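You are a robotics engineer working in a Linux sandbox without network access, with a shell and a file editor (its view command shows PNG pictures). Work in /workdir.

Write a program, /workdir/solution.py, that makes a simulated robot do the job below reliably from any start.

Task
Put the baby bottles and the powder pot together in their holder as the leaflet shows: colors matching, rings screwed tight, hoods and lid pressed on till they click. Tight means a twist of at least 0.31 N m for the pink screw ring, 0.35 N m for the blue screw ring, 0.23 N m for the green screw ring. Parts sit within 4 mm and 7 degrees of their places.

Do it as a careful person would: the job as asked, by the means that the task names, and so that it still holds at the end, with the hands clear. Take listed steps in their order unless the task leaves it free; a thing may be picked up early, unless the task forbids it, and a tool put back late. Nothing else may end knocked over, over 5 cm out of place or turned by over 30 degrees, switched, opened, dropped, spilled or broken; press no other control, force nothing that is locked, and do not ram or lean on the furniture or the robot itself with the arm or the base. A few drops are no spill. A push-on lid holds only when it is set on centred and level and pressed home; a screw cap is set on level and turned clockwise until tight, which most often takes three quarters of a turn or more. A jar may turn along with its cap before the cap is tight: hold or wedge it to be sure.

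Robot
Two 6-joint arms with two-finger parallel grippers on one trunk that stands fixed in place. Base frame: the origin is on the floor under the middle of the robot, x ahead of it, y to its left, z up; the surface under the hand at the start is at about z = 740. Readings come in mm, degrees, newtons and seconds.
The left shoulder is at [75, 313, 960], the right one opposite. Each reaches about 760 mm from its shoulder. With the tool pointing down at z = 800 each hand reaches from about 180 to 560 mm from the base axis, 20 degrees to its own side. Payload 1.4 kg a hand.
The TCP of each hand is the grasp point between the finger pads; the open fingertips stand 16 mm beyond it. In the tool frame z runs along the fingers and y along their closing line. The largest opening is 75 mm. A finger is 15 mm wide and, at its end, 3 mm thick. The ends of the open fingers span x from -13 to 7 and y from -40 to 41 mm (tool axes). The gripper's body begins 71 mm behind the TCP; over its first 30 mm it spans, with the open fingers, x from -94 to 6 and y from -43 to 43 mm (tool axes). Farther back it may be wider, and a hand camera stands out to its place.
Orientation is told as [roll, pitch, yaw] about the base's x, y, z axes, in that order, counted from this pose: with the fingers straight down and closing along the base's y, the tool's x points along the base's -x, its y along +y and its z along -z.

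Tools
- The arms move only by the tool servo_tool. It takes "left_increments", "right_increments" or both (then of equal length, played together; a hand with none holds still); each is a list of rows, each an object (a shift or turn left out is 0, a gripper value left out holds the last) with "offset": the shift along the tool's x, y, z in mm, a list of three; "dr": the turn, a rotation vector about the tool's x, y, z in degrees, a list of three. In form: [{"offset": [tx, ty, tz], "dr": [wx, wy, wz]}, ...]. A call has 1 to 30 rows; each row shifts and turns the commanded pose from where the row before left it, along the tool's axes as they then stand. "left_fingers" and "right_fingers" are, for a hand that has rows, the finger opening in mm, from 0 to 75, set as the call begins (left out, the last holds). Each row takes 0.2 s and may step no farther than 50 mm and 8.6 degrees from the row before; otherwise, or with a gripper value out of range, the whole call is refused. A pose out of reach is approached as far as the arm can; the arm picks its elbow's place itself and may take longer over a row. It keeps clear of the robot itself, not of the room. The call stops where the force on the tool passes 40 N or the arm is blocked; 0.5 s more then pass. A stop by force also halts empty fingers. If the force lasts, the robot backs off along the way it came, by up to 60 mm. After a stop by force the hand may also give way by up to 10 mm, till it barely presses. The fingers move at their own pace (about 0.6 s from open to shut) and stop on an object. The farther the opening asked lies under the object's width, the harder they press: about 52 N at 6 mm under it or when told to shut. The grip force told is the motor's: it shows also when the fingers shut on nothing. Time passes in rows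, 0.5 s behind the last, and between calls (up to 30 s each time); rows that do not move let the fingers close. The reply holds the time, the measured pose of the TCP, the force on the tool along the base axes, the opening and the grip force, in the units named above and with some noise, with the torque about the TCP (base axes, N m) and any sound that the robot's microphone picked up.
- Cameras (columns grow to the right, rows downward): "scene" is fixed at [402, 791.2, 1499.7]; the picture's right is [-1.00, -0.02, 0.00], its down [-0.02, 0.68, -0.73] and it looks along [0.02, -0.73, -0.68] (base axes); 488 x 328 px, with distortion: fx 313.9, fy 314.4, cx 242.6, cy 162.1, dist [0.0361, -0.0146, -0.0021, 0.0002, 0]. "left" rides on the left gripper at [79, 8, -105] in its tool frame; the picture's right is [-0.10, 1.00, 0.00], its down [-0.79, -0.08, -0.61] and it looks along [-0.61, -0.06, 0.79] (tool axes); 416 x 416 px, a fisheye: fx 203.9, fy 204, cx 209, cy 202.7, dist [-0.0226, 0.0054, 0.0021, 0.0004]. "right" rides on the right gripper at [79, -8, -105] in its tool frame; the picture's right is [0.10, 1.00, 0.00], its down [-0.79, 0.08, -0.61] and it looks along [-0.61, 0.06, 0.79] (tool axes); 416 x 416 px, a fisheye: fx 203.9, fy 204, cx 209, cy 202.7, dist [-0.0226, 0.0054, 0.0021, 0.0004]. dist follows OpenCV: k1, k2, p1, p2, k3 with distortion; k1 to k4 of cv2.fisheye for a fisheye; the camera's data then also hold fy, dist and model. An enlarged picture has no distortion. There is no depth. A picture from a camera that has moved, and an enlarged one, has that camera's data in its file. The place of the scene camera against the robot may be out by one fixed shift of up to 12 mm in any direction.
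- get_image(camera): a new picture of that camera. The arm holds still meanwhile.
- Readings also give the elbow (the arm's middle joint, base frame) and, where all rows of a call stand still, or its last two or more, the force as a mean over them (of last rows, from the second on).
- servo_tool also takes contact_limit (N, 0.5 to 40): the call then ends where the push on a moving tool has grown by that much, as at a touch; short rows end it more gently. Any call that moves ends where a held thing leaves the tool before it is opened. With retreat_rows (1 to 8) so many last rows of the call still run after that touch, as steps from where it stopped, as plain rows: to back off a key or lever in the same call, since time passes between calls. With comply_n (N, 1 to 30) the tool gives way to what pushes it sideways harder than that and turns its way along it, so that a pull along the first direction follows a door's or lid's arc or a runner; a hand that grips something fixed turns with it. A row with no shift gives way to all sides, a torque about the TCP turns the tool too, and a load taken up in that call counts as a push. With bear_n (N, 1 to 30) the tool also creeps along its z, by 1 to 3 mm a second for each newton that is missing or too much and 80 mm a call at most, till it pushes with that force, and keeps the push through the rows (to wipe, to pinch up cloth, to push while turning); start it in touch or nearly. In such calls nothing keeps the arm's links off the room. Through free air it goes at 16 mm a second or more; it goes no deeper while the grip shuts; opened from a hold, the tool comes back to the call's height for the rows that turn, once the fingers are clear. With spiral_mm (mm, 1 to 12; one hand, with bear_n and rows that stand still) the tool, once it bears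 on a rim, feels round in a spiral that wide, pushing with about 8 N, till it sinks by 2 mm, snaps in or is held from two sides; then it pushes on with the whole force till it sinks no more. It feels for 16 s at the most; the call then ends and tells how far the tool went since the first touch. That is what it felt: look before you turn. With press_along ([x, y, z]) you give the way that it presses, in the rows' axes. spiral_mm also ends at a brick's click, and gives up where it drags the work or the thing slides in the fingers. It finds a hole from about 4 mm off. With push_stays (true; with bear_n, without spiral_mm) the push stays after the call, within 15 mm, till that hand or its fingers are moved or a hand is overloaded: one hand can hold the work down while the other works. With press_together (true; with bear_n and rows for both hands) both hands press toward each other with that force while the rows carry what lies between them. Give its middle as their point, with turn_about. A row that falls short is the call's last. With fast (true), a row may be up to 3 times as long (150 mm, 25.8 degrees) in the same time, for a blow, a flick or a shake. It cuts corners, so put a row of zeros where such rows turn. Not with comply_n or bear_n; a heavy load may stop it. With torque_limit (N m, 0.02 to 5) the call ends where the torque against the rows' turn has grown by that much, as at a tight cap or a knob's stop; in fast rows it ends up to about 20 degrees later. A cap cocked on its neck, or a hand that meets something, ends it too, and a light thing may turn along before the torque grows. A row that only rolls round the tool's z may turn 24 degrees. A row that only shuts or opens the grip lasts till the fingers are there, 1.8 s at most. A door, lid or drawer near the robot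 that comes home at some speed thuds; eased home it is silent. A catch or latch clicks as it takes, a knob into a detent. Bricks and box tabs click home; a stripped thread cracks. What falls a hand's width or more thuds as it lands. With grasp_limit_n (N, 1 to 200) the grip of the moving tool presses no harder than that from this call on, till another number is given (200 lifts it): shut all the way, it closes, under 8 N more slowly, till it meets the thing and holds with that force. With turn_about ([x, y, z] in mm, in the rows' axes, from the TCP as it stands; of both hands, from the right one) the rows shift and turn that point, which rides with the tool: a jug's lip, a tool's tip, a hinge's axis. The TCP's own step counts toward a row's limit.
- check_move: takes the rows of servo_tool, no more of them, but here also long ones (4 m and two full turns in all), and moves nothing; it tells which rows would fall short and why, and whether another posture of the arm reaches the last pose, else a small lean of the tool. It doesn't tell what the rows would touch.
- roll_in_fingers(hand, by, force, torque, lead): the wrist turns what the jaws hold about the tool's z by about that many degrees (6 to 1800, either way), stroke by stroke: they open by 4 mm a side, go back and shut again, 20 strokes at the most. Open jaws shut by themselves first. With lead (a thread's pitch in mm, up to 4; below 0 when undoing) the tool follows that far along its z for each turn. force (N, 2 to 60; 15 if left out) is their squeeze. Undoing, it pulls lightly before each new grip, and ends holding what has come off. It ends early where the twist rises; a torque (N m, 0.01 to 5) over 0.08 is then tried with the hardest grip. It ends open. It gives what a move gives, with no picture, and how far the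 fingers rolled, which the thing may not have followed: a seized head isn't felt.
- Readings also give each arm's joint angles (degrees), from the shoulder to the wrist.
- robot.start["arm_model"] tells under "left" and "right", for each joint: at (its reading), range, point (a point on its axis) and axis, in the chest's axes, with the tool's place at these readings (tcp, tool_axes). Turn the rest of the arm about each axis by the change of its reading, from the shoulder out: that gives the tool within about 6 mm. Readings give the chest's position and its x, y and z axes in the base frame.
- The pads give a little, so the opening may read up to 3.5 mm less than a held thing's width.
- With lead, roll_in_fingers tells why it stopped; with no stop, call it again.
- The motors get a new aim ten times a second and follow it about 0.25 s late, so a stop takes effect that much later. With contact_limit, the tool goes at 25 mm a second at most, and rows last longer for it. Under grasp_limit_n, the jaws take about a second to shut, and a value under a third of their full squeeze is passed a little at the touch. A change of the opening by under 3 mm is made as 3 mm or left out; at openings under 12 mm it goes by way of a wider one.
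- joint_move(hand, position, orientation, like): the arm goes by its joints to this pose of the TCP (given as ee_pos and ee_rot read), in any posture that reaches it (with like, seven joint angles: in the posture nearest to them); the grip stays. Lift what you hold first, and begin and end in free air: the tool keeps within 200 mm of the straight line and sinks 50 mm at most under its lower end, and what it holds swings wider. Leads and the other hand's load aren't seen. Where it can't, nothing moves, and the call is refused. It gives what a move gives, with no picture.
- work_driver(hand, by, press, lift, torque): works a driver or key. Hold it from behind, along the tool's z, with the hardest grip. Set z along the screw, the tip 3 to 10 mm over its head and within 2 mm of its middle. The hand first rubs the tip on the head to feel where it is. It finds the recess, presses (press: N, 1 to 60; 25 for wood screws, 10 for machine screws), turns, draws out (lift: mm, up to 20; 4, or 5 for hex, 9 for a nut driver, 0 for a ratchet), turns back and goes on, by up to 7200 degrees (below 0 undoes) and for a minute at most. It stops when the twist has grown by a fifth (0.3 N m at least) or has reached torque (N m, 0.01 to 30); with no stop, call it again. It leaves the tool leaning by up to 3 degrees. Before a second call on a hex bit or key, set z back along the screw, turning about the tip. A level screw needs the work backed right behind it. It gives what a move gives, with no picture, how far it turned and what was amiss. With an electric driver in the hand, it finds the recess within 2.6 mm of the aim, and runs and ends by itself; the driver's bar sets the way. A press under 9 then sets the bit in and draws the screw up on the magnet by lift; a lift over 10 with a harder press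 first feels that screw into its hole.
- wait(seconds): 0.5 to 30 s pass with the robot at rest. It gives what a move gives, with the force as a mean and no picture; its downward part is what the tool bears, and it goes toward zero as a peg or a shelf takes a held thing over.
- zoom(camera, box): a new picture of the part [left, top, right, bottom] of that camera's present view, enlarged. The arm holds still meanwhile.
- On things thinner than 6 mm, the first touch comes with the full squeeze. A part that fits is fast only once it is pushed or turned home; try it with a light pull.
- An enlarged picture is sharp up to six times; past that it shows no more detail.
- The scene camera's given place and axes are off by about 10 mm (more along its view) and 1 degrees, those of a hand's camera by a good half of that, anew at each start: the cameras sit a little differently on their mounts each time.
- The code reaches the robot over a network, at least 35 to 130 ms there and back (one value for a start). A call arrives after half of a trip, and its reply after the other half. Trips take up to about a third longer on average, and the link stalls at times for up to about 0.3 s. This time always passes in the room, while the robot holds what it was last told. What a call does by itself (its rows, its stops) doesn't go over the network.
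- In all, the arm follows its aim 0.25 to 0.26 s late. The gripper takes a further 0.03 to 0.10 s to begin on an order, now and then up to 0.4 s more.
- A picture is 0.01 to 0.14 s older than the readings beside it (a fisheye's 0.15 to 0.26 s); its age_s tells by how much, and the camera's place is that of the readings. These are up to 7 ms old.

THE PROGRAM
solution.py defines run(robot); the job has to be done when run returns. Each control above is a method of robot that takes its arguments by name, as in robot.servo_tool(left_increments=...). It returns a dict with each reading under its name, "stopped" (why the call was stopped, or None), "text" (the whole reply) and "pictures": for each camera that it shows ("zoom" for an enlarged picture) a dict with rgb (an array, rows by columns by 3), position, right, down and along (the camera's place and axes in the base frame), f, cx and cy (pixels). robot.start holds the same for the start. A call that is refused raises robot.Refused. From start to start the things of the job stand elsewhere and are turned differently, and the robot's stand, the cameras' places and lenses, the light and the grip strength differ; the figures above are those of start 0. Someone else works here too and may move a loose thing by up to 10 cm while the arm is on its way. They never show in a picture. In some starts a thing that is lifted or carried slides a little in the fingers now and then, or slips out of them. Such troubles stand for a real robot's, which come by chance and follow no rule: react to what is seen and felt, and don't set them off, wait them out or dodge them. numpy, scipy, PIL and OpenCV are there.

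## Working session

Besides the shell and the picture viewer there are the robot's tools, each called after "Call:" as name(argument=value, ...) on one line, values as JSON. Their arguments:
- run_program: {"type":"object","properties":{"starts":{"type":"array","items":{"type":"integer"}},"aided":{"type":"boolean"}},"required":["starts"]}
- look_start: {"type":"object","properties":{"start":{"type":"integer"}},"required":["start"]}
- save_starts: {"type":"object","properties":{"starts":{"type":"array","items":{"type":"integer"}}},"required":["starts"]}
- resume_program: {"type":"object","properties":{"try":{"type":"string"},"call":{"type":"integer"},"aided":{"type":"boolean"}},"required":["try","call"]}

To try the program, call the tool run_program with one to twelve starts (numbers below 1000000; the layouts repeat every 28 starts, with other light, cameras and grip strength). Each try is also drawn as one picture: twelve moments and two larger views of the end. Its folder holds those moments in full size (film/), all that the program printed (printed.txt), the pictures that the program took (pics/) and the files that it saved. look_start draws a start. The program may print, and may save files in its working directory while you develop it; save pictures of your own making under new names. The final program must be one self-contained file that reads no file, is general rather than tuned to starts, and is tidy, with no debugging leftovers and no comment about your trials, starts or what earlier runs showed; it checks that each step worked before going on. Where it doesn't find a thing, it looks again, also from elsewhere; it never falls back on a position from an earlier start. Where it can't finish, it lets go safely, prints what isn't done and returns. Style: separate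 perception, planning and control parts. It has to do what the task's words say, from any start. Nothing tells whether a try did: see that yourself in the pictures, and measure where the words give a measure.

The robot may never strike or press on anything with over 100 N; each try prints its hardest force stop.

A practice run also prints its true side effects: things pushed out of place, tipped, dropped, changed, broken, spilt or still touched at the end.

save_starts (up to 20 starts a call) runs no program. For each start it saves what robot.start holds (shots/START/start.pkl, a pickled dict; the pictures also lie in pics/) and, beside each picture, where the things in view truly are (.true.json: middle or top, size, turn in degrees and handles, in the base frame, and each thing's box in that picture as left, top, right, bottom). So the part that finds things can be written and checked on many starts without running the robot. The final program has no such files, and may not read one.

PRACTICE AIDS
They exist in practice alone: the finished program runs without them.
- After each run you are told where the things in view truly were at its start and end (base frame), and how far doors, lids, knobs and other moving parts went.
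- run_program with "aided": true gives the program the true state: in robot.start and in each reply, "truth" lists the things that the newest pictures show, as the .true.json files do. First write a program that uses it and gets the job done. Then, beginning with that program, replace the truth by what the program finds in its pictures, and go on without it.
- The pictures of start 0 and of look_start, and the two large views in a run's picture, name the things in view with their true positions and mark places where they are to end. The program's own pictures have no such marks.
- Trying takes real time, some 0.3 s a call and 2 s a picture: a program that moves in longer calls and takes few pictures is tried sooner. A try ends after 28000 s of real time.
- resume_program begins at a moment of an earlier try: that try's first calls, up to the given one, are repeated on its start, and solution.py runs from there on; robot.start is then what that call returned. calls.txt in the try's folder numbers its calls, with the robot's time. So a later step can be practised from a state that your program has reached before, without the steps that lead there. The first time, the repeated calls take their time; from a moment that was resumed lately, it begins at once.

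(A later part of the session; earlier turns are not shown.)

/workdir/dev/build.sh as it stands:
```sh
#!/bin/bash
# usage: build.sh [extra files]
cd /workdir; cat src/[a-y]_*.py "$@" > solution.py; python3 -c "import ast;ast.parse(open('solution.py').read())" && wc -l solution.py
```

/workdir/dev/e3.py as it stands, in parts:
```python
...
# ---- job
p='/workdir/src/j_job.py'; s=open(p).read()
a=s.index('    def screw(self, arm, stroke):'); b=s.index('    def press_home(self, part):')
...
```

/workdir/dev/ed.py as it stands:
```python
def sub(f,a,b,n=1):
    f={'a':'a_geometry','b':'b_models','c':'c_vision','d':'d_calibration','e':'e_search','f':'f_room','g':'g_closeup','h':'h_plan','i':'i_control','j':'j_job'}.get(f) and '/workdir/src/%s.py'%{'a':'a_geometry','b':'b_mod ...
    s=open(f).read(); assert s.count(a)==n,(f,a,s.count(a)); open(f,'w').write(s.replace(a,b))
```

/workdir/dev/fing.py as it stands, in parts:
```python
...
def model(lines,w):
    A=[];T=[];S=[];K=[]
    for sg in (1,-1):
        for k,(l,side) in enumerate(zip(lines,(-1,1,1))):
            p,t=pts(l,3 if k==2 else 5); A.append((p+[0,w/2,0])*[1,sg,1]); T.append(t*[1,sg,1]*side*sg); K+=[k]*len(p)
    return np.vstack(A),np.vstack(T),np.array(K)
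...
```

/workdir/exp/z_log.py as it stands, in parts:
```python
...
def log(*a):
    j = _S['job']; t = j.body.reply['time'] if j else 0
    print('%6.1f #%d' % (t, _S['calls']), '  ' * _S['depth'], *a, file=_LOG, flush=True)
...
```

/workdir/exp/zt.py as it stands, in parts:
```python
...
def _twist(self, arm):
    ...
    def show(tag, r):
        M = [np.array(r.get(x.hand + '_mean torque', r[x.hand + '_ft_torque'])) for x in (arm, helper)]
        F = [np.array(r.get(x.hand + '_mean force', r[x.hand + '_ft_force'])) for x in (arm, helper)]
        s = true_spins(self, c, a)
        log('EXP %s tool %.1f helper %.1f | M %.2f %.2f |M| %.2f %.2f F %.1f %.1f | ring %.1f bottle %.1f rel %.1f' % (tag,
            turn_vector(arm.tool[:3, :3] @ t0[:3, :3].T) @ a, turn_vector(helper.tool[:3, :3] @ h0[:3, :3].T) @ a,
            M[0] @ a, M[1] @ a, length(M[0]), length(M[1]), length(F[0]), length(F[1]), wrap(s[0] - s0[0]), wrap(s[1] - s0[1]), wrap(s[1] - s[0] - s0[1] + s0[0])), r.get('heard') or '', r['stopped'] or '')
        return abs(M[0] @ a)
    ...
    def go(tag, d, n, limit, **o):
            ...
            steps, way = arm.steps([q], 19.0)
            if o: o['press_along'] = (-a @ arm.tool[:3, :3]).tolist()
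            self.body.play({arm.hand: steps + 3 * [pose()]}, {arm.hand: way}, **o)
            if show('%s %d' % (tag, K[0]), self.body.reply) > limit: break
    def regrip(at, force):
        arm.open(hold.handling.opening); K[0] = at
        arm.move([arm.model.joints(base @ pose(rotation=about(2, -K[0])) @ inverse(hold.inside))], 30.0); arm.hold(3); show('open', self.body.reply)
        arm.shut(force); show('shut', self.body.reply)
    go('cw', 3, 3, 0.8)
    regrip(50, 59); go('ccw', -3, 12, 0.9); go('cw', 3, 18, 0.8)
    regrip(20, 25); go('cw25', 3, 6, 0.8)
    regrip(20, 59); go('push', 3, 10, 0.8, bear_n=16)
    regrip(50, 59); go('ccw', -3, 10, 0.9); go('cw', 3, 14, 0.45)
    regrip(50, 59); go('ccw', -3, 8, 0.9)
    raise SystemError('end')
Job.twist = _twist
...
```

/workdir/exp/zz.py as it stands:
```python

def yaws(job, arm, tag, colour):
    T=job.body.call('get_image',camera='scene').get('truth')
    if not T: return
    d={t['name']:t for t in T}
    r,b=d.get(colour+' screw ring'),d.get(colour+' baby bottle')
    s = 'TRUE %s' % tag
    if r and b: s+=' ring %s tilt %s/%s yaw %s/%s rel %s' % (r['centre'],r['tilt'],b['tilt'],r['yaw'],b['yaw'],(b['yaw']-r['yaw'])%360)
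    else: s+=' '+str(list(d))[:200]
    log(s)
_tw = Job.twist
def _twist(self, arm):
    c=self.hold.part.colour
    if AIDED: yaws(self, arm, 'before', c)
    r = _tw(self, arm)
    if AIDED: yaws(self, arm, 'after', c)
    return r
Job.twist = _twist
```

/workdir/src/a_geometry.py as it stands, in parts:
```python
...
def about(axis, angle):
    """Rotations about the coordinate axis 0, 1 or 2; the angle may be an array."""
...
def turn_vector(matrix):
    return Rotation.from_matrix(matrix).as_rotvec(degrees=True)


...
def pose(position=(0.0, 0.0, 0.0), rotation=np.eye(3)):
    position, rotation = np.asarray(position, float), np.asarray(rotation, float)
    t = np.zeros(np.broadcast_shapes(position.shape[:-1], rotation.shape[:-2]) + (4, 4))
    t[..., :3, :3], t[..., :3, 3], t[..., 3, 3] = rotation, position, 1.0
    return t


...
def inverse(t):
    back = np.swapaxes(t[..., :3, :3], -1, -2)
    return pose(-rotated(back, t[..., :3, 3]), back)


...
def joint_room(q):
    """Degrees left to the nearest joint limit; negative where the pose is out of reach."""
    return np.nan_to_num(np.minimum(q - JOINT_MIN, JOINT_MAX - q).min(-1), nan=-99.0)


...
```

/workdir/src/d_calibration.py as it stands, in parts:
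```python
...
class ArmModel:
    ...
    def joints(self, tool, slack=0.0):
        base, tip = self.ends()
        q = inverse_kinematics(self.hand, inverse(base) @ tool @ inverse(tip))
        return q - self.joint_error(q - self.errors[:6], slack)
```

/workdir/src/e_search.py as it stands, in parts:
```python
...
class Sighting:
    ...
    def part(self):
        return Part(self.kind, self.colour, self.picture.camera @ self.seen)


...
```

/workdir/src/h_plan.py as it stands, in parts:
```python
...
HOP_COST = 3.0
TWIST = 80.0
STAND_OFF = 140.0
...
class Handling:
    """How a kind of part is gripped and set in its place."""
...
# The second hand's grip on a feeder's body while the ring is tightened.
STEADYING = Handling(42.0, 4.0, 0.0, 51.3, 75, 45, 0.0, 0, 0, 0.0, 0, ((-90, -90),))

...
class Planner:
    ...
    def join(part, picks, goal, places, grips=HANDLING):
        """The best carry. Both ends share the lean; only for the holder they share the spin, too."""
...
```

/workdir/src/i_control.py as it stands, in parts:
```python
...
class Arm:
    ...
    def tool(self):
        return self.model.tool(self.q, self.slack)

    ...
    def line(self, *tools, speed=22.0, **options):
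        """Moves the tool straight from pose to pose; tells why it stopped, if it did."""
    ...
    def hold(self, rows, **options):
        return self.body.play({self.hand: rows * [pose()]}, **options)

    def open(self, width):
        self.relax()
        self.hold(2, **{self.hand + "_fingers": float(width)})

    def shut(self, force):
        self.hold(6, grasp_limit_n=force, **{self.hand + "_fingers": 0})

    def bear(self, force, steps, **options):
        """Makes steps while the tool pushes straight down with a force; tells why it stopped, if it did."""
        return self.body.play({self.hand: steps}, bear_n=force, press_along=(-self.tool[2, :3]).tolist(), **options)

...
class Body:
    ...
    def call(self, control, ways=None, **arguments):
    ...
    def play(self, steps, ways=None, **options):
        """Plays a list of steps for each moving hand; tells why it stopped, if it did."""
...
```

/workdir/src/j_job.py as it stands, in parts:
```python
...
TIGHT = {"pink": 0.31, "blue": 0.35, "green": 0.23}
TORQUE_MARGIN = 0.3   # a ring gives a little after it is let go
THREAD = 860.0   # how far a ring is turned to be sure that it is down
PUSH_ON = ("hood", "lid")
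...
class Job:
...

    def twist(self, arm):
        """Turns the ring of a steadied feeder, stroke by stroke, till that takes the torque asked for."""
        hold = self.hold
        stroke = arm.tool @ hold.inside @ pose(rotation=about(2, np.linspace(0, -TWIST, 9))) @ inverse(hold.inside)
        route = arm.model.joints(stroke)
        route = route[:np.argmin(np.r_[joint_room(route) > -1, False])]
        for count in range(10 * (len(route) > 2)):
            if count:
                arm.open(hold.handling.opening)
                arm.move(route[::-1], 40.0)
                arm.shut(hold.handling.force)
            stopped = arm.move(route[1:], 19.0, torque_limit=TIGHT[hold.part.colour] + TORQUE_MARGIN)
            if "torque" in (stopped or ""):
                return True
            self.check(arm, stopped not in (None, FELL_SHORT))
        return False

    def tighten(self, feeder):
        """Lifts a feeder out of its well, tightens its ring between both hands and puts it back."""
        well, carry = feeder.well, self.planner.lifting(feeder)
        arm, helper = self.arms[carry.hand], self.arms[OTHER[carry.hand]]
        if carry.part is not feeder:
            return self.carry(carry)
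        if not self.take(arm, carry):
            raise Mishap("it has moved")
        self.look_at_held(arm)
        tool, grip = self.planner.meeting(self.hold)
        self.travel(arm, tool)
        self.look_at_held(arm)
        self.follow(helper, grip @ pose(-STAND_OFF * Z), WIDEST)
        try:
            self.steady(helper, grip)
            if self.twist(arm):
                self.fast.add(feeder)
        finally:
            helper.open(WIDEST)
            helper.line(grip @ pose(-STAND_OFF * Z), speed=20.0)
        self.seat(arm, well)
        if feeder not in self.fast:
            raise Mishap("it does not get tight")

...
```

```bash
cd /workdir && grep -h "EXP" runs/047_start4/log.txt | sed 's/  */ /g; s/|M|.*F/F/; s/ #[0-9]* EXP//' | cut -c1-130
```

```text
 332.4 cw 3 tool -0.1 helper -0.0 | M 0.38 -0.33 F 1.1 1.0 | ring -0.7 bottle 0.0 rel 0.7 
 334.4 cw 6 tool -0.9 helper -0.6 | M 0.75 -0.70 F 0.9 1.2 | ring -0.7 bottle 0.0 rel 0.7 
 336.8 cw 9 tool -2.0 helper -1.2 | M 1.07 -0.98 F 1.1 1.5 | ring -1.5 bottle 0.0 rel 1.5 
 342.3 open tool -49.8 helper -0.9 | M 0.00 -0.06 F 0.8 0.4 | ring -1.5 bottle 0.0 rel 1.5 
 344.5 shut tool -49.9 helper -1.0 | M 0.04 -0.06 F 0.9 0.5 | ring -1.5 bottle 0.0 rel 1.5 
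 346.1 ccw 47 tool -49.2 helper -0.5 | M -0.36 0.28 F 1.0 0.9 | ring -0.7 bottle 0.0 rel 0.7 
 348.0 ccw 44 tool -48.1 helper 0.3 | M -0.62 0.54 F 1.1 1.3 | ring 0.0 bottle 0.0 rel 0.0 
 350.4 ccw 41 tool -47.2 helper 0.9 | M -0.91 0.82 F 0.9 1.3 | ring 0.7 bottle 0.0 rel -0.7 
 352.0 cw 44 tool -47.1 helper 0.9 | M -0.43 0.40 F 1.6 0.7 | ring 0.7 bottle 0.0 rel -0.7 
 353.5 cw 47 tool -47.3 helper 0.9 | M -0.11 0.18 F 1.1 0.8 | ring 0.7 bottle 0.0 rel -0.7 
 355.3 cw 50 tool -48.2 helper 0.1 | M 0.19 -0.11 F 1.2 0.3 | ring 0.0 bottle 0.0 rel 0.0 
 357.3 cw 53 tool -49.0 helper -0.4 | M 0.57 -0.48 F 1.0 1.1 | ring 0.0 bottle 0.0 rel 0.0 
 359.6 cw 56 tool -50.0 helper -1.3 | M 0.87 -0.80 F 1.1 1.1 | ring -1.5 bottle -1.4 rel 0.1 
 364.9 open tool -20.1 helper -1.0 | M -0.00 -0.06 F 1.1 0.3 | ring -0.7 bottle -1.4 rel -0.6 
 367.9 shut tool -19.5 helper -1.0 | M 0.02 -0.06 F 0.7 0.6 | ring -0.7 bottle -1.4 rel -0.6 
 369.8 cw25 23 tool -19.6 helper -1.1 | M 0.38 -0.42 F 2.6 0.8 | ring -0.7 bottle -1.4 rel -0.6 
 371.8 cw25 26 tool -20.5 helper -1.3 | M 0.74 -0.69 F 0.7 1.2 | ring -1.5 bottle -1.4 rel 0.1 
 374.2 cw25 29 tool -23.2 helper -1.9 | M 0.86 -0.79 F 0.4 1.1 | ring -2.3 bottle -1.4 rel 0.9 
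 378.0 open tool -20.0 helper -1.2 | M -0.01 -0.05 F 1.5 0.2 | ring -1.5 bottle -1.4 rel 0.1 
 380.2 shut tool -19.9 helper -1.2 | M 0.00 -0.08 F 1.1 0.9 | ring -1.5 bottle -1.4 rel 0.1 
 382.2 push 23 tool -20.2 helper -0.7 | M 0.36 -0.31 F 7.9 4.7 | ring -1.5 bottle -1.4 rel 0.1 
 385.0 push 26 tool -22.1 helper -0.9 | M 0.47 -0.38 F 6.9 4.8 | ring -3.8 bottle -1.4 rel 2.4 
 388.2 push 29 tool -25.5 helper -1.0 | M 0.47 -0.44 F 9.4 6.2 | ring -6.9 bottle -1.4 rel 5.5 
 391.4 push 32 tool -27.8 helper -1.1 | M 0.58 -0.53 F 9.6 6.1 | ring -9.3 bottle -1.4 rel 7.9 
 394.7 push 35 tool -30.0 helper -1.4 | M 0.82 -0.69 F 9.2 5.8 | ring -11.7 bottle -1.4 rel 10.3 
 400.0 open tool -49.8 helper -1.4 | M -0.00 -0.04 F 1.3 0.6 | ring -10.9 bottle -4.2 rel 6.7 
 402.2 shut tool -49.8 helper -1.4 | M 0.12 -0.13 F 0.6 1.0 | ring -10.9 bottle -4.2 rel 6.7 
 403.7 ccw 47 tool -49.2 helper -1.0 | M -0.35 0.25 F 2.9 1.8 | ring -10.1 bottle -2.8 rel 7.3 
 405.9 ccw 44 tool -48.0 helper -0.2 | M -0.66 0.59 F 2.5 1.2 | ring -9.3 bottle -2.8 rel 6.5 
 408.3 ccw 41 tool -47.0 helper 0.4 | M -0.82 0.73 F 2.4 1.1 | ring -8.5 bottle -2.8 rel 5.7 
 410.7 ccw 38 tool -45.6 helper 1.1 | M -1.03 0.94 F 1.9 0.7 | ring -7.7 bottle -2.8 rel 4.9 
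 412.7 cw 41 tool -45.6 helper 1.0 | M -0.66 0.61 F 1.2 0.7 | ring -7.7 bottle -2.8 rel 4.9 
 416.5 open tool -49.8 helper 0.3 | M -0.00 0.06 F 0.6 0.4 | ring -8.5 bottle -2.8 rel 5.7 
 418.8 shut tool -49.8 helper 0.2 | M 0.03 0.00 F 1.4 1.0 | ring -7.7 bottle -2.8 rel 4.9 
 420.4 ccw 47 tool -49.6 helper 0.3 | M -0.43 0.38 F 1.3 0.5 | ring -7.7 bottle -2.8 rel 4.9 
 422.4 ccw 44 tool -48.8 helper 0.6 | M -0.73 0.71 F 0.8 0.5 | ring -7.7 bottle -2.8 rel 4.9 
 424.7 ccw 41 tool -47.7 helper 1.1 | M -0.99 0.96 F 0.9 0.5 | ring -6.1 bottle -2.8 rel 3.3 
```

```bash
cd /workdir && python3 - <<'E'
p='/workdir/exp/zt.py'; s=open(p).read()
a=s.index("    go('cw', 3, 3, 0.8)"); b=s.index("    raise SystemError")
s=s[:a]+'''    helper.shut(200)
    regrip(60, 59); go('Pccw', -4, 11, 0.9, bear_n=12)
    regrip(10, 59); go('cw', 4, 5, 0.6)
    go('Pcw', 3, 16, 0.6, bear_n=12)
    regrip(60, 59); self.body.call('wait', seconds=20); show('waited', self.body.reply)
    go('Pccw', -4, 9, 0.9, bear_n=12)
    regrip(0, 59)
    route = arm.model.joints(base @ pose(rotation=about(2, np.linspace(0, -70, 9))) @ inverse(hold.inside))
    steps, way = arm.steps(route[1:], 19.0); log('EXP rows', len(steps))
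    self.body.play({arm.hand: 5 * [pose()] + steps[:25]}, bear_n=12, press_along=(-a @ arm.tool[:3, :3]).tolist(), torque_limit=0.6); show('limit', self.body.reply)
    regrip(0, 200); go('Pcw', 3, 22, 1.7, bear_n=12)
    regrip(0, 200)
'''+s[b:]
open(p,'w').write(s)
E
dev/build.sh exp/z_log.py exp/zt.py
```

```text
2765 solution.py
```

Call:
run_program(starts=[20,4], aided=true)

```text
start 20: the program ran to its end; ended at 574 s after 398 calls; force stops 0; side effects: none; picture: runs/048_start20/film.png
truly, at the start (base frame, mm): bottle holder middle [393.0, -203.0, 757.0], turned -89.0 degrees; pink baby bottle middle [376.0, 174.0, 796.0], turned -142.0 degrees; vent tube middle [565.0, -282.0, 752.0], turned -114.0 degrees; rubber teat middle [244.0, -109.0, 758.0], turned 109.0 degrees; blue baby bottle middle [345.0, 16.0, 796.0], turned -98.0 degrees; vent tube middle [441.0, -524.0, 756.0], turned -123.0 degrees; rubber teat middle [389.0, -434.0, 758.0], turned 12.0 degrees; green baby bottle middle [290.0, 112.0, 796.0], turned -101.0 degrees; vent tube middle [564.0, -497.0, 752.0], turned -172.0 degrees; rubber teat middle [321.0, -574.0, 758.0], turned -122.0 degrees; milk powder pot middle [515.0, -174.0, 770.0], turned 19.0 degrees; pink screw ring middle [595.0, -593.0, 751.0], turned 151.0 degrees; pink bottle hood middle [523.0, 172.0, 762.0], turned -131.0 degrees; blue screw ring middle [308.0, -444.0, 751.0], turned 37.0 degrees; blue bottle hood middle [266.0, 12.0, 762.0], turned -115.0 degrees; green screw ring middle [272.0, -333.0, 751.0], turned 86.0 degrees
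truly, at the end (base frame, mm): bottle holder middle [393.0, -203.0, 757.0], turned -89.0 degrees; pink baby bottle middle [349.0, 100.0, 766.0], turned -36.0 degrees; vent tube middle [337.0, 83.0, 765.0], turned -36.0 degrees; rubber teat middle [303.0, 36.0, 765.0], turned 144.0 degrees; blue baby bottle middle [338.0, 2.0, 796.0], turned -93.0 degrees; vent tube middle [441.0, -524.0, 756.0], turned -123.0 degrees; rubber teat middle [389.0, -434.0, 758.0], turned 12.0 degrees; green baby bottle middle [290.0, 112.0, 796.0], turned -101.0 degrees; vent tube middle [564.0, -497.0, 752.0], turned -172.0 degrees; rubber teat middle [321.0, -574.0, 758.0], turned -122.0 degrees; milk powder pot middle [515.0, -174.0, 770.0], turned 19.0 degrees; pink screw ring middle [316.0, 54.0, 766.0], turned -36.0 degrees; pink bottle hood middle [523.0, 172.0, 762.0], turned -131.0 degrees; blue screw ring middle [308.0, -444.0, 751.0], turned 37.0 degrees; blue bottle hood middle [265.0, 12.0, 762.0], turned -114.0 degrees; green screw ring middle [272.0, -333.0, 751.0], turned 86.0 degrees
Traceback (most recent call last):
  File "solution.py", line 2703, in run
    try: job.assemble()
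         ~~~~~~~~~~~~^^
  File "solution.py", line 2561, in assemble
    if not self.step():
           ~~~~~~~~~^^
  File "solution.py", line 2683, in _logged_step
    return _step(self)
  File "solution.py", line 2510, in step
    {"ring": self.screw_down, "feeder": self.tighten}.get(part.kind, self.press_home)(part)
    ~~~~~~~~~~~~~~~~~~~~~~~~~~~~~~~~~~~~~~~~~~~~~~~~~~~~~~~~~~~~~~~~~~~~~~~~~~~~~~~~~^^^^^^
  File "solution.py", line 2603, in g
    try: r = f(self, *a, **k)
             ~^^^^^^^^^^^^^^^
  File "solution.py", line 2438, in tighten
    if self.twist(arm):
       ~~~~~~~~~~^^^^^
  File "solution.py", line 2754, in _twist
    raise SystemError('end')
SystemError: end

Not done: yellow lid, green hood, pink hood, blue ring, green ring, teal vent, cream pot, teal vent, amber teat, blue hood, amber teat, green bottle, blue bottle, pink feeder
time 574 calls 398 cpu 95

start 4: the program ran to its end; ended at 560 s after 387 calls; force stops 0; side effects: none; picture: runs/048_start4/film.png
truly, at the start (base frame, mm): bottle holder middle [477.0, -186.0, 757.0], turned -91.0 degrees; pink baby bottle middle [608.0, 154.0, 796.0], turned -29.0 degrees; vent tube middle [564.0, -143.0, 752.0], turned 174.0 degrees; rubber teat middle [379.0, -110.0, 758.0], turned -137.0 degrees; blue baby bottle middle [638.0, -23.0, 796.0], turned -93.0 degrees; vent tube middle [394.0, -298.0, 752.0], turned -165.0 degrees; rubber teat middle [370.0, -428.0, 758.0], turned 66.0 degrees; green baby bottle middle [610.0, -211.0, 796.0], turned -175.0 degrees; vent tube middle [642.0, -580.0, 752.0], turned -95.0 degrees; rubber teat middle [370.0, -345.0, 758.0], turned -73.0 degrees; milk powder pot middle [333.0, -9.0, 770.0], turned 114.0 degrees; pink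 screw ring middle [623.0, -392.0, 751.0], turned -37.0 degrees; pink bottle hood middle [477.0, 99.0, 762.0], turned 62.0 degrees; blue screw ring middle [366.0, -532.0, 751.0], turned -170.0 degrees; blue bottle hood middle [540.0, 236.0, 762.0], turned 172.0 degrees; green screw ring middle [305.0, -274.0, 751.0], turned 86.0 degrees
truly, at the end (base frame, mm): bottle holder middle [477.0, -186.0, 757.0], turned -91.0 degrees; pink baby bottle middle [608.0, 154.0, 796.0], turned -29.0 degrees; vent tube middle [564.0, -143.0, 752.0], turned 174.0 degrees; rubber teat middle [379.0, -110.0, 758.0], turned -137.0 degrees; blue baby bottle middle [425.0, -10.0, 766.0], turned 153.0 degrees; vent tube middle [415.0, -29.0, 766.0], turned 153.0 degrees; rubber teat middle [370.0, -428.0, 758.0], turned 66.0 degrees; green baby bottle middle [610.0, -211.0, 796.0], turned -175.0 degrees; vent tube middle [642.0, -580.0, 752.0], turned -95.0 degrees; rubber teat middle [389.0, -80.0, 767.0], turned 153.0 degrees; milk powder pot middle [321.0, -13.0, 771.0], turned 118.0 degrees; pink screw ring middle [623.0, -392.0, 751.0], turned -37.0 degrees; pink bottle hood middle [477.0, 99.0, 762.0], turned 62.0 degrees; blue screw ring middle [399.0, -60.0, 766.0], turned -27.0 degrees; blue bottle hood middle [540.0, 236.0, 762.0], turned 172.0 degrees; green screw ring middle [305.0, -274.0, 751.0], turned 86.0 degrees
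Traceback (most recent call last):
  File "solution.py", line 2703, in run
    try: job.assemble()
         ~~~~~~~~~~~~^^
  File "solution.py", line 2561, in assemble
    if not self.step():
           ~~~~~~~~~^^
  File "solution.py", line 2683, in _logged_step
    return _step(self)
  File "solution.py", line 2510, in step
    {"ring": self.screw_down, "feeder": self.tighten}.get(part.kind, self.press_home)(part)
    ~~~~~~~~~~~~~~~~~~~~~~~~~~~~~~~~~~~~~~~~~~~~~~~~~~~~~~~~~~~~~~~~~~~~~~~~~~~~~~~~~^^^^^^
  File "solution.py", line 2603, in g
    try: r = f(self, *a, **k)
             ~^^^^^^^^^^^^^^^
  File "solution.py", line 2438, in tighten
    if self.twist(arm):
       ~~~~~~~~~~^^^^^
  File "solution.py", line 2754, in _twist
    raise SystemError('end')
SystemError: end

Not done: yellow lid, pink hood, green hood, amber teat, blue hood, green ring, pink ring, pink bottle, teal vent, amber teat, teal vent, cream pot, green bottle, blue feeder
time 560 calls 387 cpu 72
```

```bash
cd /workdir; for r in 048_start20 048_start4; do echo == $r; grep -h "EXP" runs/$r/log.txt | python3 -c "
import sys,re
out=[]
for l in sys.stdin:
    m=re.search(r'EXP (\S+) ?(\S*) tool (\S+) .*\| M (\S+) (\S+) .* F (\S+) (\S+) \| ring (\S+) bottle (\S+) rel (\S+)(.*)',l)
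    if not m: out.append(l.split('EXP')[1].strip()); continue
    out.append('%s%s M%s/%s F%.0f b%.0f r%.0f%s'%(m[1],m[2],m[4],m[5],float(m[7]),float(m[9]),float(m[10]),m[11].strip()[:90]))
print(' | '.join(out))"; done
```

```text
== 048_start20
open M0.02/0.01 F0 b0 r0 | shut M0.10/-0.11 F0 b-1 r-1 | Pccw56 M-0.27/0.18 F4 b1 r-2 | Pccw52 M-0.35/0.28 F3 b4 r-1 | Pccw48 M-0.44/0.42 F4 b5 r-2 | Pccw44 M-0.39/0.40 F3 b6 r-4 | Pccw40 M-0.15/0.13 F3 b6 r-9 | Pccw36 M-0.58/0.56 F2 b6 r-12 | Pccw32 M-0.10/0.12 F4 b6 r-19 | Pccw28 M-0.10/0.10 F3 b6 r-22 | Pccw24 M-0.12/0.09 F3 b6 r-26 | Pccw20 M-0.08/0.07 F3 b6 r-32 | Pccw16 M-0.10/0.05 F3 b6 r-36 | open M0.01/-0.00 F0 b5 r-37 | shut M-0.09/0.13 F0 b5 r-37 | cw14 M0.19/-0.09 F2 b5 r-35 | cw18 M0.13/-0.07 F2 b5 r-31 | cw22 M0.18/-0.15 F2 b5 r-26 | cw26 M0.35/-0.29 F3 b4 r-25 | cw30 M0.46/-0.42 F3 b4 r-22 | Pcw33 M0.07/-0.12 F6 b5 r-15 | Pcw36 M0.14/-0.10 F5 b5 r-13 | Pcw39 M0.13/-0.08 F5 b5 r-10 | Pcw42 M0.27/-0.22 F5 b4 r-9 | Pcw45 M0.29/-0.25 F5 b4 r-6 | Pcw48 M0.39/-0.35 F5 b4 r-4 | Pcw51 M0.30/-0.28 F6 b4 r-1 | Pcw54 M0.62/-0.62 F4 b4 r0 | open M0.05/-0.03 F0 b2 r-2 | shut M0.15/-0.11 F0 b2 r-2 | waited M0.15/-0.17 F0 b2 r-2 | Pccw56 M-0.24/0.19 F5 b4 r-1 | Pccw52 M-0.72/0.63 F3 b4 r-1 | Pccw48 M-0.41/0.41 F4 b5 r-5 | Pccw44 M-0.16/0.12 F4 b5 r-12 | Pccw40 M-0.32/0.30 F3 b4 r-15 | Pccw36 M-0.11/0.08 F5 b4 r-22 | Pccw32 M-0.09/0.14 F2 b4 r-25 | Pccw28 M-0.10/0.11 F2 b4 r-30 | Pccw24 M-0.09/0.08 F2 b4 r-35 | open M-0.01/-0.00 F0 b2 r-38 | shut M-0.03/0.03 F1 b2 r-38 | rows 25 | limit M0.04/-0.04 F0 b3 r2stopped in row 21 (right hand): the torque grew by the amount asked; the commanded pose is | open M0.00/0.02 F0 b3 r2 | shut M0.06/-0.13 F0 b4 r3 | Pcw3 M0.04/-0.09 F3 b6 r4 | Pcw6 M0.13/-0.10 F4 b7 r5 | Pcw9 M0.17/-0.12 F3 b6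 r4 | Pcw12 M0.17/-0.16 F3 b6 r4 | Pcw15 M0.21/-0.14 F3 b6 r4 | Pcw18 M0.14/-0.09 F3 b6 r4 | Pcw21 M0.13/-0.12 F3 b6 r4 | Pcw24 M0.18/-0.12 F3 b6 r4 | Pcw27 M0.14/-0.14 F3 b6 r4 | Pcw30 M0.18/-0.10 F3 b6 r4 | Pcw33 M0.13/-0.10 F3 b6 r4 | Pcw36 M0.15/-0.12 F3 b7 r5 | Pcw39 M0.12/-0.14 F3 b7 r5 | Pcw42 M0.13/-0.07 F3 b7 r5 | Pcw45 M0.20/-0.16 F3 b6 r4 | Pcw48 M0.13/-0.16 F3 b6 r4 | Pcw51 M0.19/-0.18 F3 b6 r4 | Pcw54 M0.13/-0.14 F3 b7 r5 | Pcw57 M0.11/-0.08 F3 b7 r5 | Pcw60 M0.10/-0.10 F3 b7 r5 | Pcw63 M0.15/-0.10 F3 b7 r5 | Pcw66 M0.05/-0.06 F3 b6 r4 | open M-0.04/0.05 F1 b5 r2 | shut M0.02/0.01 F0 b5 r2
== 048_start4
open M0.01/0.02 F0 b0 r0 | shut M0.03/-0.01 F1 b0 r0 | Pccw56 M-0.22/0.21 F4 b3 r1 | Pccw52 M-0.48/0.44 F3 b3 r-1 | Pccw48 M-0.15/0.16 F4 b4 r-5 | Pccw44 M-0.10/0.09 F5 b4 r-9 | Pccw40 M-0.17/0.19 F2 b4 r-12 | Pccw36 M-0.14/0.12 F3 b4 r-17 | Pccw32 M-0.07/0.09 F2 b3 r-24 | Pccw28 M-0.11/0.09 F3 b3 r-27 | Pccw24 M-0.12/0.08 F2 b3 r-31 | Pccw20 M-0.10/0.07 F2 b3 r-35 | Pccw16 M-0.09/0.05 F3 b3 r-39 | open M0.02/0.03 F0 b3 r-39 | shut M-0.08/0.07 F0 b1 r-40 | cw14 M0.10/-0.02 F2 b1 r-37 | cw18 M0.37/-0.29 F1 b1 r-35 | cw22 M0.31/-0.24 F2 b1 r-31 | cw26 M0.31/-0.23 F2 b1 r-27 | cw30 M0.38/-0.35 F2 b1 r-24 | Pcw33 M0.05/-0.06 F5 b3 r-16 | Pcw36 M0.09/-0.08 F4 b3 r-15 | Pcw39 M0.07/-0.06 F6 b3 r-11 | Pcw42 M0.13/-0.09 F5 b4 r-7 | Pcw45 M0.13/-0.09 F6 b4 r-4 | Pcw48 M0.18/-0.18 F6 b4 r-2 | Pcw51 M0.21/-0.21 F6 b4 r1 | Pcw54 M0.32/-0.28 F6 b4 r2 | Pcw57 M0.48/-0.42 F5 b4 r4 | Pcw60 M0.48/-0.45 F7 b4 r7 | Pcw63 M0.65/-0.59 F7 b4 r9 | open M0.03/-0.00 F1 b1 r6 | shut M0.10/-0.12 F1 b1 r6 | waited M0.07/-0.12 F1 b1 r6 | Pccw56 M-0.27/0.25 F6 b4 r7 | Pccw52 M-0.57/0.49 F4 b4 r6 | Pccw48 M-0.65/0.62 F6 b4 r3 | Pccw44 M-0.19/0.20 F5 b4 r-3 | Pccw40 M-0.14/0.14 F5 b4 r-8 |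 Pccw36 M-0.17/0.14 F4 b3 r-13 | Pccw32 M-0.13/0.11 F3 b3 r-18 | Pccw28 M-0.13/0.11 F4 b3 r-21 | Pccw24 M-0.11/0.10 F4 b3 r-25 | open M0.04/0.07 F0 b1 r-26 | shut M-0.00/0.05 F1 b1 r-26 | rows 25 | limit M-0.03/0.00 F1 b6 r3stopped in row 17 (right hand): the torque grew by the amount asked; the commanded pose is | open M-0.02/-0.02 F0 b6 r3 | shut M-0.03/0.01 F1 b7 r4 | Pcw3 M0.13/-0.09 F4 b10 r7 | Pcw6 M0.11/-0.11 F4 b10 r7 | Pcw9 M0.21/-0.14 F4 b10 r7 | Pcw12 M0.18/-0.11 F4 b10 r7 | Pcw15 M0.19/-0.12 F4 b10 r7 | Pcw18 M0.17/-0.09 F4 b10 r7 | Pcw21 M0.23/-0.14 F4 b10 r7 | Pcw24 M0.23/-0.15 F4 b10 r7 | Pcw27 M0.23/-0.16 F4 b10 r7 | Pcw30 M0.19/-0.10 F4 b10 r7 | Pcw33 M0.22/-0.18 F4 b10 r7 | Pcw36 M0.15/-0.15 F3 b10 r7 | Pcw39 M0.24/-0.18 F4 b10 r7 | Pcw42 M0.20/-0.21 F3 b10 r7 | Pcw45 M0.23/-0.13 F3 b10 r7 | Pcw48 M0.16/-0.15 F3 b10 r7 | Pcw51 M0.16/-0.09 F3 b10 r7 | Pcw54 M0.19/-0.10 F3 b10 r7 | Pcw57 M0.19/-0.12 F3 b10 r8 | Pcw60 M0.17/-0.16 F3 b10 r8 | Pcw63 M0.22/-0.19 F3 b8 r6 | Pcw66 M0.20/-0.13 F3 b10 r8 | open M-0.01/-0.01 F0 b7 r4 | shut M-0.02/0.00 F1 b8 r5
```

```bash
cd /workdir && for r in 048_start20 048_start4; do echo == $r; grep -h "grasp_limit\|torque_limit" runs/$r/log.txt | tail -9 | sed 's/  */ /g' | cut -c1-330; done; grep -h "bear_n=12" runs/048_start4/log.txt | sed 's/  */ /g' | cut -c1-130 | sed -n '1,3p;22,24p;40,44p'
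```

```text
== 048_start20
 354.8 #193 . l 6 grasp_limit_n=45 left_fingers=0 T[363.3 76.4 878.8] yaw 54 lean -45 F [-0.01, 0.46, -0.17] M [-0.02, -0.01, 0.02] w 51.2 
 356.6 #195 . l 6 grasp_limit_n=200 left_fingers=0 T[363.3 76.5 878.8] yaw 54 lean -45 F [0.4, 0.41, -0.25] M [-0.01, 0.02, 0.03] w 51.2 
 364.4 #200 . r 6 grasp_limit_n=59 right_fingers=0 T[332.1 32.9 930.5] yaw -29 lean 9 F [0.8, 1.23, 0.07] M [-0.1, -0.02, 0.07] w 50.6 
 400.4 #239 . r 6 grasp_limit_n=59 right_fingers=0 T[333.2 31.7 929.6] yaw 14 lean 39 F [0.55, 0.37, 0.15] M [0.07, 0.04, -0.06] w 50.9 
 437.6 #279 . r 6 grasp_limit_n=59 right_fingers=0 T[333.3 34.6 931.8] yaw -29 lean 9 F [0.39, 1.0, 0.4] M [-0.05, -0.11, 0.1] w 51.2 
 489.7 #314 . r 6 grasp_limit_n=59 right_fingers=0 T[331.5 34.6 930. ] yaw 27 lean 43 F [-0.13, -0.24, -0.12] M [0.1, 0.05, 0.05] w 50.9 
 495.6 #316 . r 30 bear_n=12 torque_limit=0.6 T[342.3 56.6 911.7] yaw -11 lean 23 F [-0.8, 1.5, -0.2] M [0.12, -0.02, 0.1] w 50.9 stopped in row 21 (right hand): the torque grew by the amount asked; t 
 503.6 #323 . r 6 grasp_limit_n=200 right_fingers=0 T[332.9 34.1 930.1] yaw 27 lean 43 F [0.42, 1.2, -0.15] M [-0.25, -0.04, -0.08] w 10.2 
 570.1 #395 . r 6 grasp_limit_n=200 right_fingers=0 T[330.7 31. 928.6] yaw 27 lean 42 F [-0.23, -0.11, -0.71] M [-0.01, 0.02, 0.04] w 0.0 
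== 048_start4
 320.7 #173 . l 6 grasp_limit_n=45 left_fingers=0 T[366.9 -4.8 881.2] yaw 55 lean -45 F [-0.25, 0.15, 0.86] M [0.03, -0.01, 0.08] w 50.9 
 322.6 #175 . l 6 grasp_limit_n=200 left_fingers=0 T[366.8 -4.8 881.1] yaw 55 lean -45 F [-0.37, 0.07, 0.92] M [-0.03, -0.02, 0.1] w 50.9 
 330.9 #180 . r 6 grasp_limit_n=59 right_fingers=0 T[333.5 -46.6 931.2] yaw -40 lean 5 F [0.96, 0.9, 0.43] M [0.05, -0.07, 0.01] w 51.1 
 369.1 #219 . r 6 grasp_limit_n=59 right_fingers=0 T[335.1 -48.6 932.3] yaw 0 lean 38 F [0.41, 0.91, 0.06] M [-0.06, -0.01, -0.15] w 50.4 
 416.6 #268 . r 6 grasp_limit_n=59 right_fingers=0 T[330.6 -49.2 931.4] yaw -40 lean 4 F [0.4, 0.17, 0.84] M [-0.15, 0.01, 0.07] w 46.8 
 471.2 #303 . r 6 grasp_limit_n=59 right_fingers=0 T[333.2 -44.1 934.1] yaw 10 lean 43 F [-0.08, -0.3, 0.02] M [-0.02, -0.01, -0.02] w 47.5 
 476.2 #305 . r 30 bear_n=12 torque_limit=0.6 T[344.6 -27.1 916.4] yaw -15 lean 27 F [0.2, -0.5, 0.5] M [0.29, -0.04, 0.09] w 47.5 stopped in row 17 (right hand): the torque grew by the amount asked; t 
 484.3 #312 . r 6 grasp_limit_n=200 right_fingers=0 T[332.3 -45.2 933. ] yaw 11 lean 43 F [1.38, 1.31, 0.24] M [-0.28, 0.04, -0.17] w 10.6 
 555.5 #384 . r 6 grasp_limit_n=200 right_fingers=0 T[332. -46.9 932.5] yaw 11 lean 43 F [0.38, -0.59, -0.33] M [0.03, 0.02, 0.01] w 0.0 
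 332.9 #182 . r 6 bear_n=12 T[342.4 -38.6 921.7] yaw -38 lean 6 F [-3.62, -4.94, 2.53] M [0.15, 0.14, -0.11] w 51.1 
 335.8 #185 . r 6 bear_n=12 T[343.3 -36.1 920.4] yaw -37 lean 8 F [-1.97, -3.58, 3.17] M [0.28, 0.31, -0.27] w 51.1 
 339.0 #188 . r 8 bear_n=12 T[344.8 -34.6 916.8] yaw -33 lean 12 F [-3.08, -5.09, 4.14] M [0.19, 0.17, 0.03] w 51.1 
 410.1 #261 . r 8 bear_n=12 T[338.8 -34.2 915.7] yaw -38 lean 5 F [-4.45, -6.91, 4.39] M [-0.28, -0.35, 0.47] w 50.4 
 439.4 #272 . r 6 bear_n=12 T[341.2 -41.7 924.8] yaw -38 lean 6 F [-3.82, -6.89, 4.24] M [0.38, 0.05, -0.12] w 46.8 
 442.2 #275 . r 6 bear_n=12 T[343.3 -40.4 923.2] yaw -38 lean 7 F [-2.78, -5.32, 4.29] M [0.39, 0.33, -0.32] w 46.8 
 506.0 #335 . r 6 bear_n=12 T[339.9 -34.9 919. ] yaw -11 lean 30 F [-2.94, -3.66, 3.35] M [-0.09, -0.17, 0.14] w 10.6 
 508.8 #338 . r 6 bear_n=12 T[339.5 -34.2 918. ] yaw -14 lean 28 F [-2.82, -4.18, 3.29] M [-0.08, -0.14, 0.16] w 10.3 
 511.6 #341 . r 6 bear_n=12 T[340.3 -34.7 918.4] yaw -16 lean 26 F [-3.37, -4.0, 3.53] M [-0.06, -0.13, 0.13] w 10.3 
 514.5 #344 . r 6 bear_n=12 T[339.6 -33.7 917.9] yaw -19 lean 24 F [-2.86, -3.71, 3.43] M [-0.08, -0.12, 0.16] w 10.6 
 517.4 #347 . r 6 bear_n=12 T[340.3 -34.4 917.5] yaw -21 lean 22 F [-2.86, -3.4, 3.35] M [-0.02, -0.1, 0.12] w 10.6 
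```

```bash
cd /workdir/dev && cat > /tmp/e1.py <<'E'
from ed import sub
s=open('/workdir/src/j_job.py').read()
a=s.index("    def twist(self, arm):"); b=s.index("    def tighten(self, feeder):")
sub('j', s[a:b], '''    def twist(self, arm, helper):
        """Turns the ring of a steadied feeder till that takes well over the torque asked for; tells if it did.

        A ring binds unless it is pushed onto its bottle, so an early stop is tried again under a harder push.
        """
        hold, first, turned = self.hold, arm.tool, 0.0
        self.body.play({helper.hand: 2 * [pose(10 * hold.part.axis @ helper.tool[:3, :3])]})
        for push in (18, 24, 30):
            spins = about(2, np.linspace(0, turned - TWIST, 7)[1:])
            route = arm.model.joints(arm.tool @ hold.inside @ pose(rotation=spins) @ inverse(hold.inside))
            steps, _ = arm.steps(route[:np.argmin(np.r_[joint_room(route) > -1, False])], 19.0)
            stopped = arm.bear(push, 10 * [pose()] + steps, -hold.inside[:3, 2],
                               torque_limit=TORQUE_FACTOR * TIGHT[hold.part.colour])
            turned = -turn_vector(first[:3, :3].T @ arm.tool[:3, :3]) @ hold.inside[:3, 2]
            if "torque" not in (stopped or ""):
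                return False
            if turned > LEAST_TWIST:
                break
        return True

''')
sub('j', "if self.twist(arm):", "if self.twist(arm, helper):")
sub('j', '''            helper.line(grip @ pose(-STAND_OFF * Z), speed=20.0)
''','''            helper.line(grip @ pose(-STAND_OFF * Z), speed=20.0)
            arm.command = helper.command = None
''')
sub('j', "TORQUE_MARGIN = 0.3   # a ring gives a little after it is let go\n", "TORQUE_FACTOR = 2.2   # a ring gives a little after it is let go\nLEAST_TWIST = 13.0   # how far a ring turns on from where its bottle began to turn along\n")
sub('h', "TWIST = 80.0", "TWIST = 50.0")
sub('h', "STEADYING = Handling(42.0, 4.0, 0.0, 51.3, 75, 45,", "STEADYING = Handling(42.0, 1.0, 0.0, 51.3, 75, 59,")
sub('i', '''    def bear(self, force, steps, **options):
        """Makes steps while the tool pushes straight down with a force; tells why it stopped, if it did."""
        return self.body.play({self.hand: steps}, bear_n=force, press_along=(-self.tool[2, :3]).tolist(), **options)''',
'''    def bear(self, force, steps, way=None, **options):
        """Makes steps while the tool pushes, straight down or along a way in tool axes; tells why it stopped."""
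        way = -self.tool[2, :3] if way is None else way
        return self.body.play({self.hand: steps}, bear_n=force, press_along=way.tolist(), **options)''')
E
python3 /tmp/e1.py 2>&1 || PYTHONPATH=. python3 /tmp/e1.py; cd ..; sed -i 's/def _twist(self, arm):/def _twist(self, arm, helper):/; s/r = _tw(self, arm)/r = _tw(self, arm, helper)/' exp/zz.py
for r in 045_start1 045_start2; do grep -B14 -A22 Traceback runs/$r/log.txt | grep -v "^ *[~^]*$" | sed 's/  */ /g' | cut -c1-170 | grep -v "in g$\|try: r = f"; done
```

```text
Traceback (most recent call last):
  File "/tmp/e1.py", line 1, in <module>
    from ed import sub
ModuleNotFoundError: No module named 'ed'
 496.1 #324 ~ fit_parts pic110 ['bottle', 'vent'] Fit q0.91 s0.58 d[0.8 3. 1.3]
 496.1 #324 ~ overlap vent 0.54
 496.1 #324 sight_seat -> (T[363.7 22.3 889.1] yaw 15 lean 63, [367.6 25.1 866.3]) 
 496.1 #324 lower_on R T[363.7 22.3 889.1] yaw 15 lean 63 [367.6 25.1 866.3]
 500.7 #327 centre [ -0.2 3.1 -11.4] -> [ -0.5 0. -12.9] 1
 502.3 #328 . r 3 contact_limit=16 T[367.9 25.3 896.2] yaw 14 lean 65 F [0.2, 1.2, 2.5] M [0.02, 0.01, 0.04] w 19.6 
 502.3 #328 look_at_held R
 502.3 #329 ~ fit_tilted pic111 amber teat@[378.6 31.9 883.2]/2 d[6.4 3.6 1.6] score 0.62 [rubber teat [385.0, 35.0, 893.0] yaw -64.0 tilt 5 z[873.0, 912.0]]
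 502.3 #329 look_at_held -> None inside [14. -0.1 20.1] axis [-91. 7. -42.]
 502.3 #329 lower_on -> False 
 502.3 #329 lowered [10.9 7.1 8.9]
 503.7 #330 MISHAP it does not go into its place
 503.7 #330 let_go
 503.7 #330 put_away R
Traceback (most recent call last):
 File "solution.py", line 2513, in step
 self.carry(carry)
 File "solution.py", line 2355, in carry
 self.seat(arm, carry.goal.well)
 File "solution.py", line 2328, in seat
 raise Mishap("it does not go into its place")
<run_path>.Mishap: it does not go into its place
During handling of the above exception, another exception occurred:
Traceback (most recent call last):
 File "solution.py", line 2703, in run
 try: job.assemble()
 File "solution.py", line 2561, in assemble
 if not self.step():
 File "solution.py", line 2683, in _logged_step
 return _step(self)
 File "solution.py", line 2517, in step
 self.let_go()
 File "solution.py", line 2554, in let_go
 attempt(remedy, self.arms[self.hold.hand])
 File "solution.py", line 2035, in attempt
 action(*arguments)
1188.8 #665 take L Carry(left yellow lid@[437.2 374.4 746. ]/0 lean 25 -> seat [ 462. -116. 806.] lean 25 cost 3.4)
1197.8 #669 ~ judge pic188 Sight 0.99 yellow lid@[437.4 375.4 748.5]/0 d[0.2 1.1 2.5] [pink bottle hood [331.0, 439.0, 762.0] yaw -29.0 tilt 0 z[740.0, 785.0]]
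1201.1 #671 centre [-1.5 1.2 -0.2] -> [ 0. 1. -0.4] 1
1203.1 #672 . l 6 grasp_limit_n=59 left_fingers=0 T[433. 374.3 762.4] yaw 10 lean 25 F [-1.05, -0.19, -0.15] M [-0.04, -0.02, -0.02] w 51.0 
1204.7 #673 take -> True 
1204.7 #673 seat L yellow well@[ 461.6 -116.1 768. ]/0
1204.7 #673 sight_seat L yellow well@[ 461.6 -116.1 768. ]/0
1209.3 #675 look_at_held L
1209.3 #676 ~ fit_tilted pic190 yellow lid@[487.5 -70.9 888.2]/1 d[ 0.6 -0.2 -0.3] score 0.92 [rubber teat [405.0, -58.0, 883.0] yaw -137.0 tilt 0 z[865.0, 901.0]]
1209.3 #676 look_at_held -> None inside [ 3.6 -0. 20.6] axis [-40. 1. -92.]
1209.3 #677 ~ fit_parts pic191 ['pot'] Fit q0.75 s0.48 d[4. 1.3 4. ]
1209.3 #677 ~ overlap pot 0.61
1209.3 #677 sight_seat -> (T[ 462.6 -110.7 824.3] yaw -54 lean 24, [ 465.5 -114.7 804. ]) 
1209.3 #677 lower_on L T[ 462.6 -110.7 824.3] yaw -54 lean 24 [ 465.5 -114.7 804. ]
Traceback (most recent call last):
 File "solution.py", line 2703, in run
 try: job.assemble()
 File "solution.py", line 2561, in assemble
 if not self.step():
 File "solution.py", line 2683, in _logged_step
 return _step(self)
 File "solution.py", line 2513, in step
 self.carry(carry)
 File "solution.py", line 2355, in carry
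 self.seat(arm, carry.goal.well)
 File "solution.py", line 2324, in seat
 if self.lower_on(arm, end, seat) or part.kind in PUSH_ON and self.clicked(heard):
 File "solution.py", line 2656, in _lower
 r = _lo(self, arm, end, seat); log(' lowered', ((arm.tool @ self.hold.inside)[:3, 3] - seat).round(1)); return r
```

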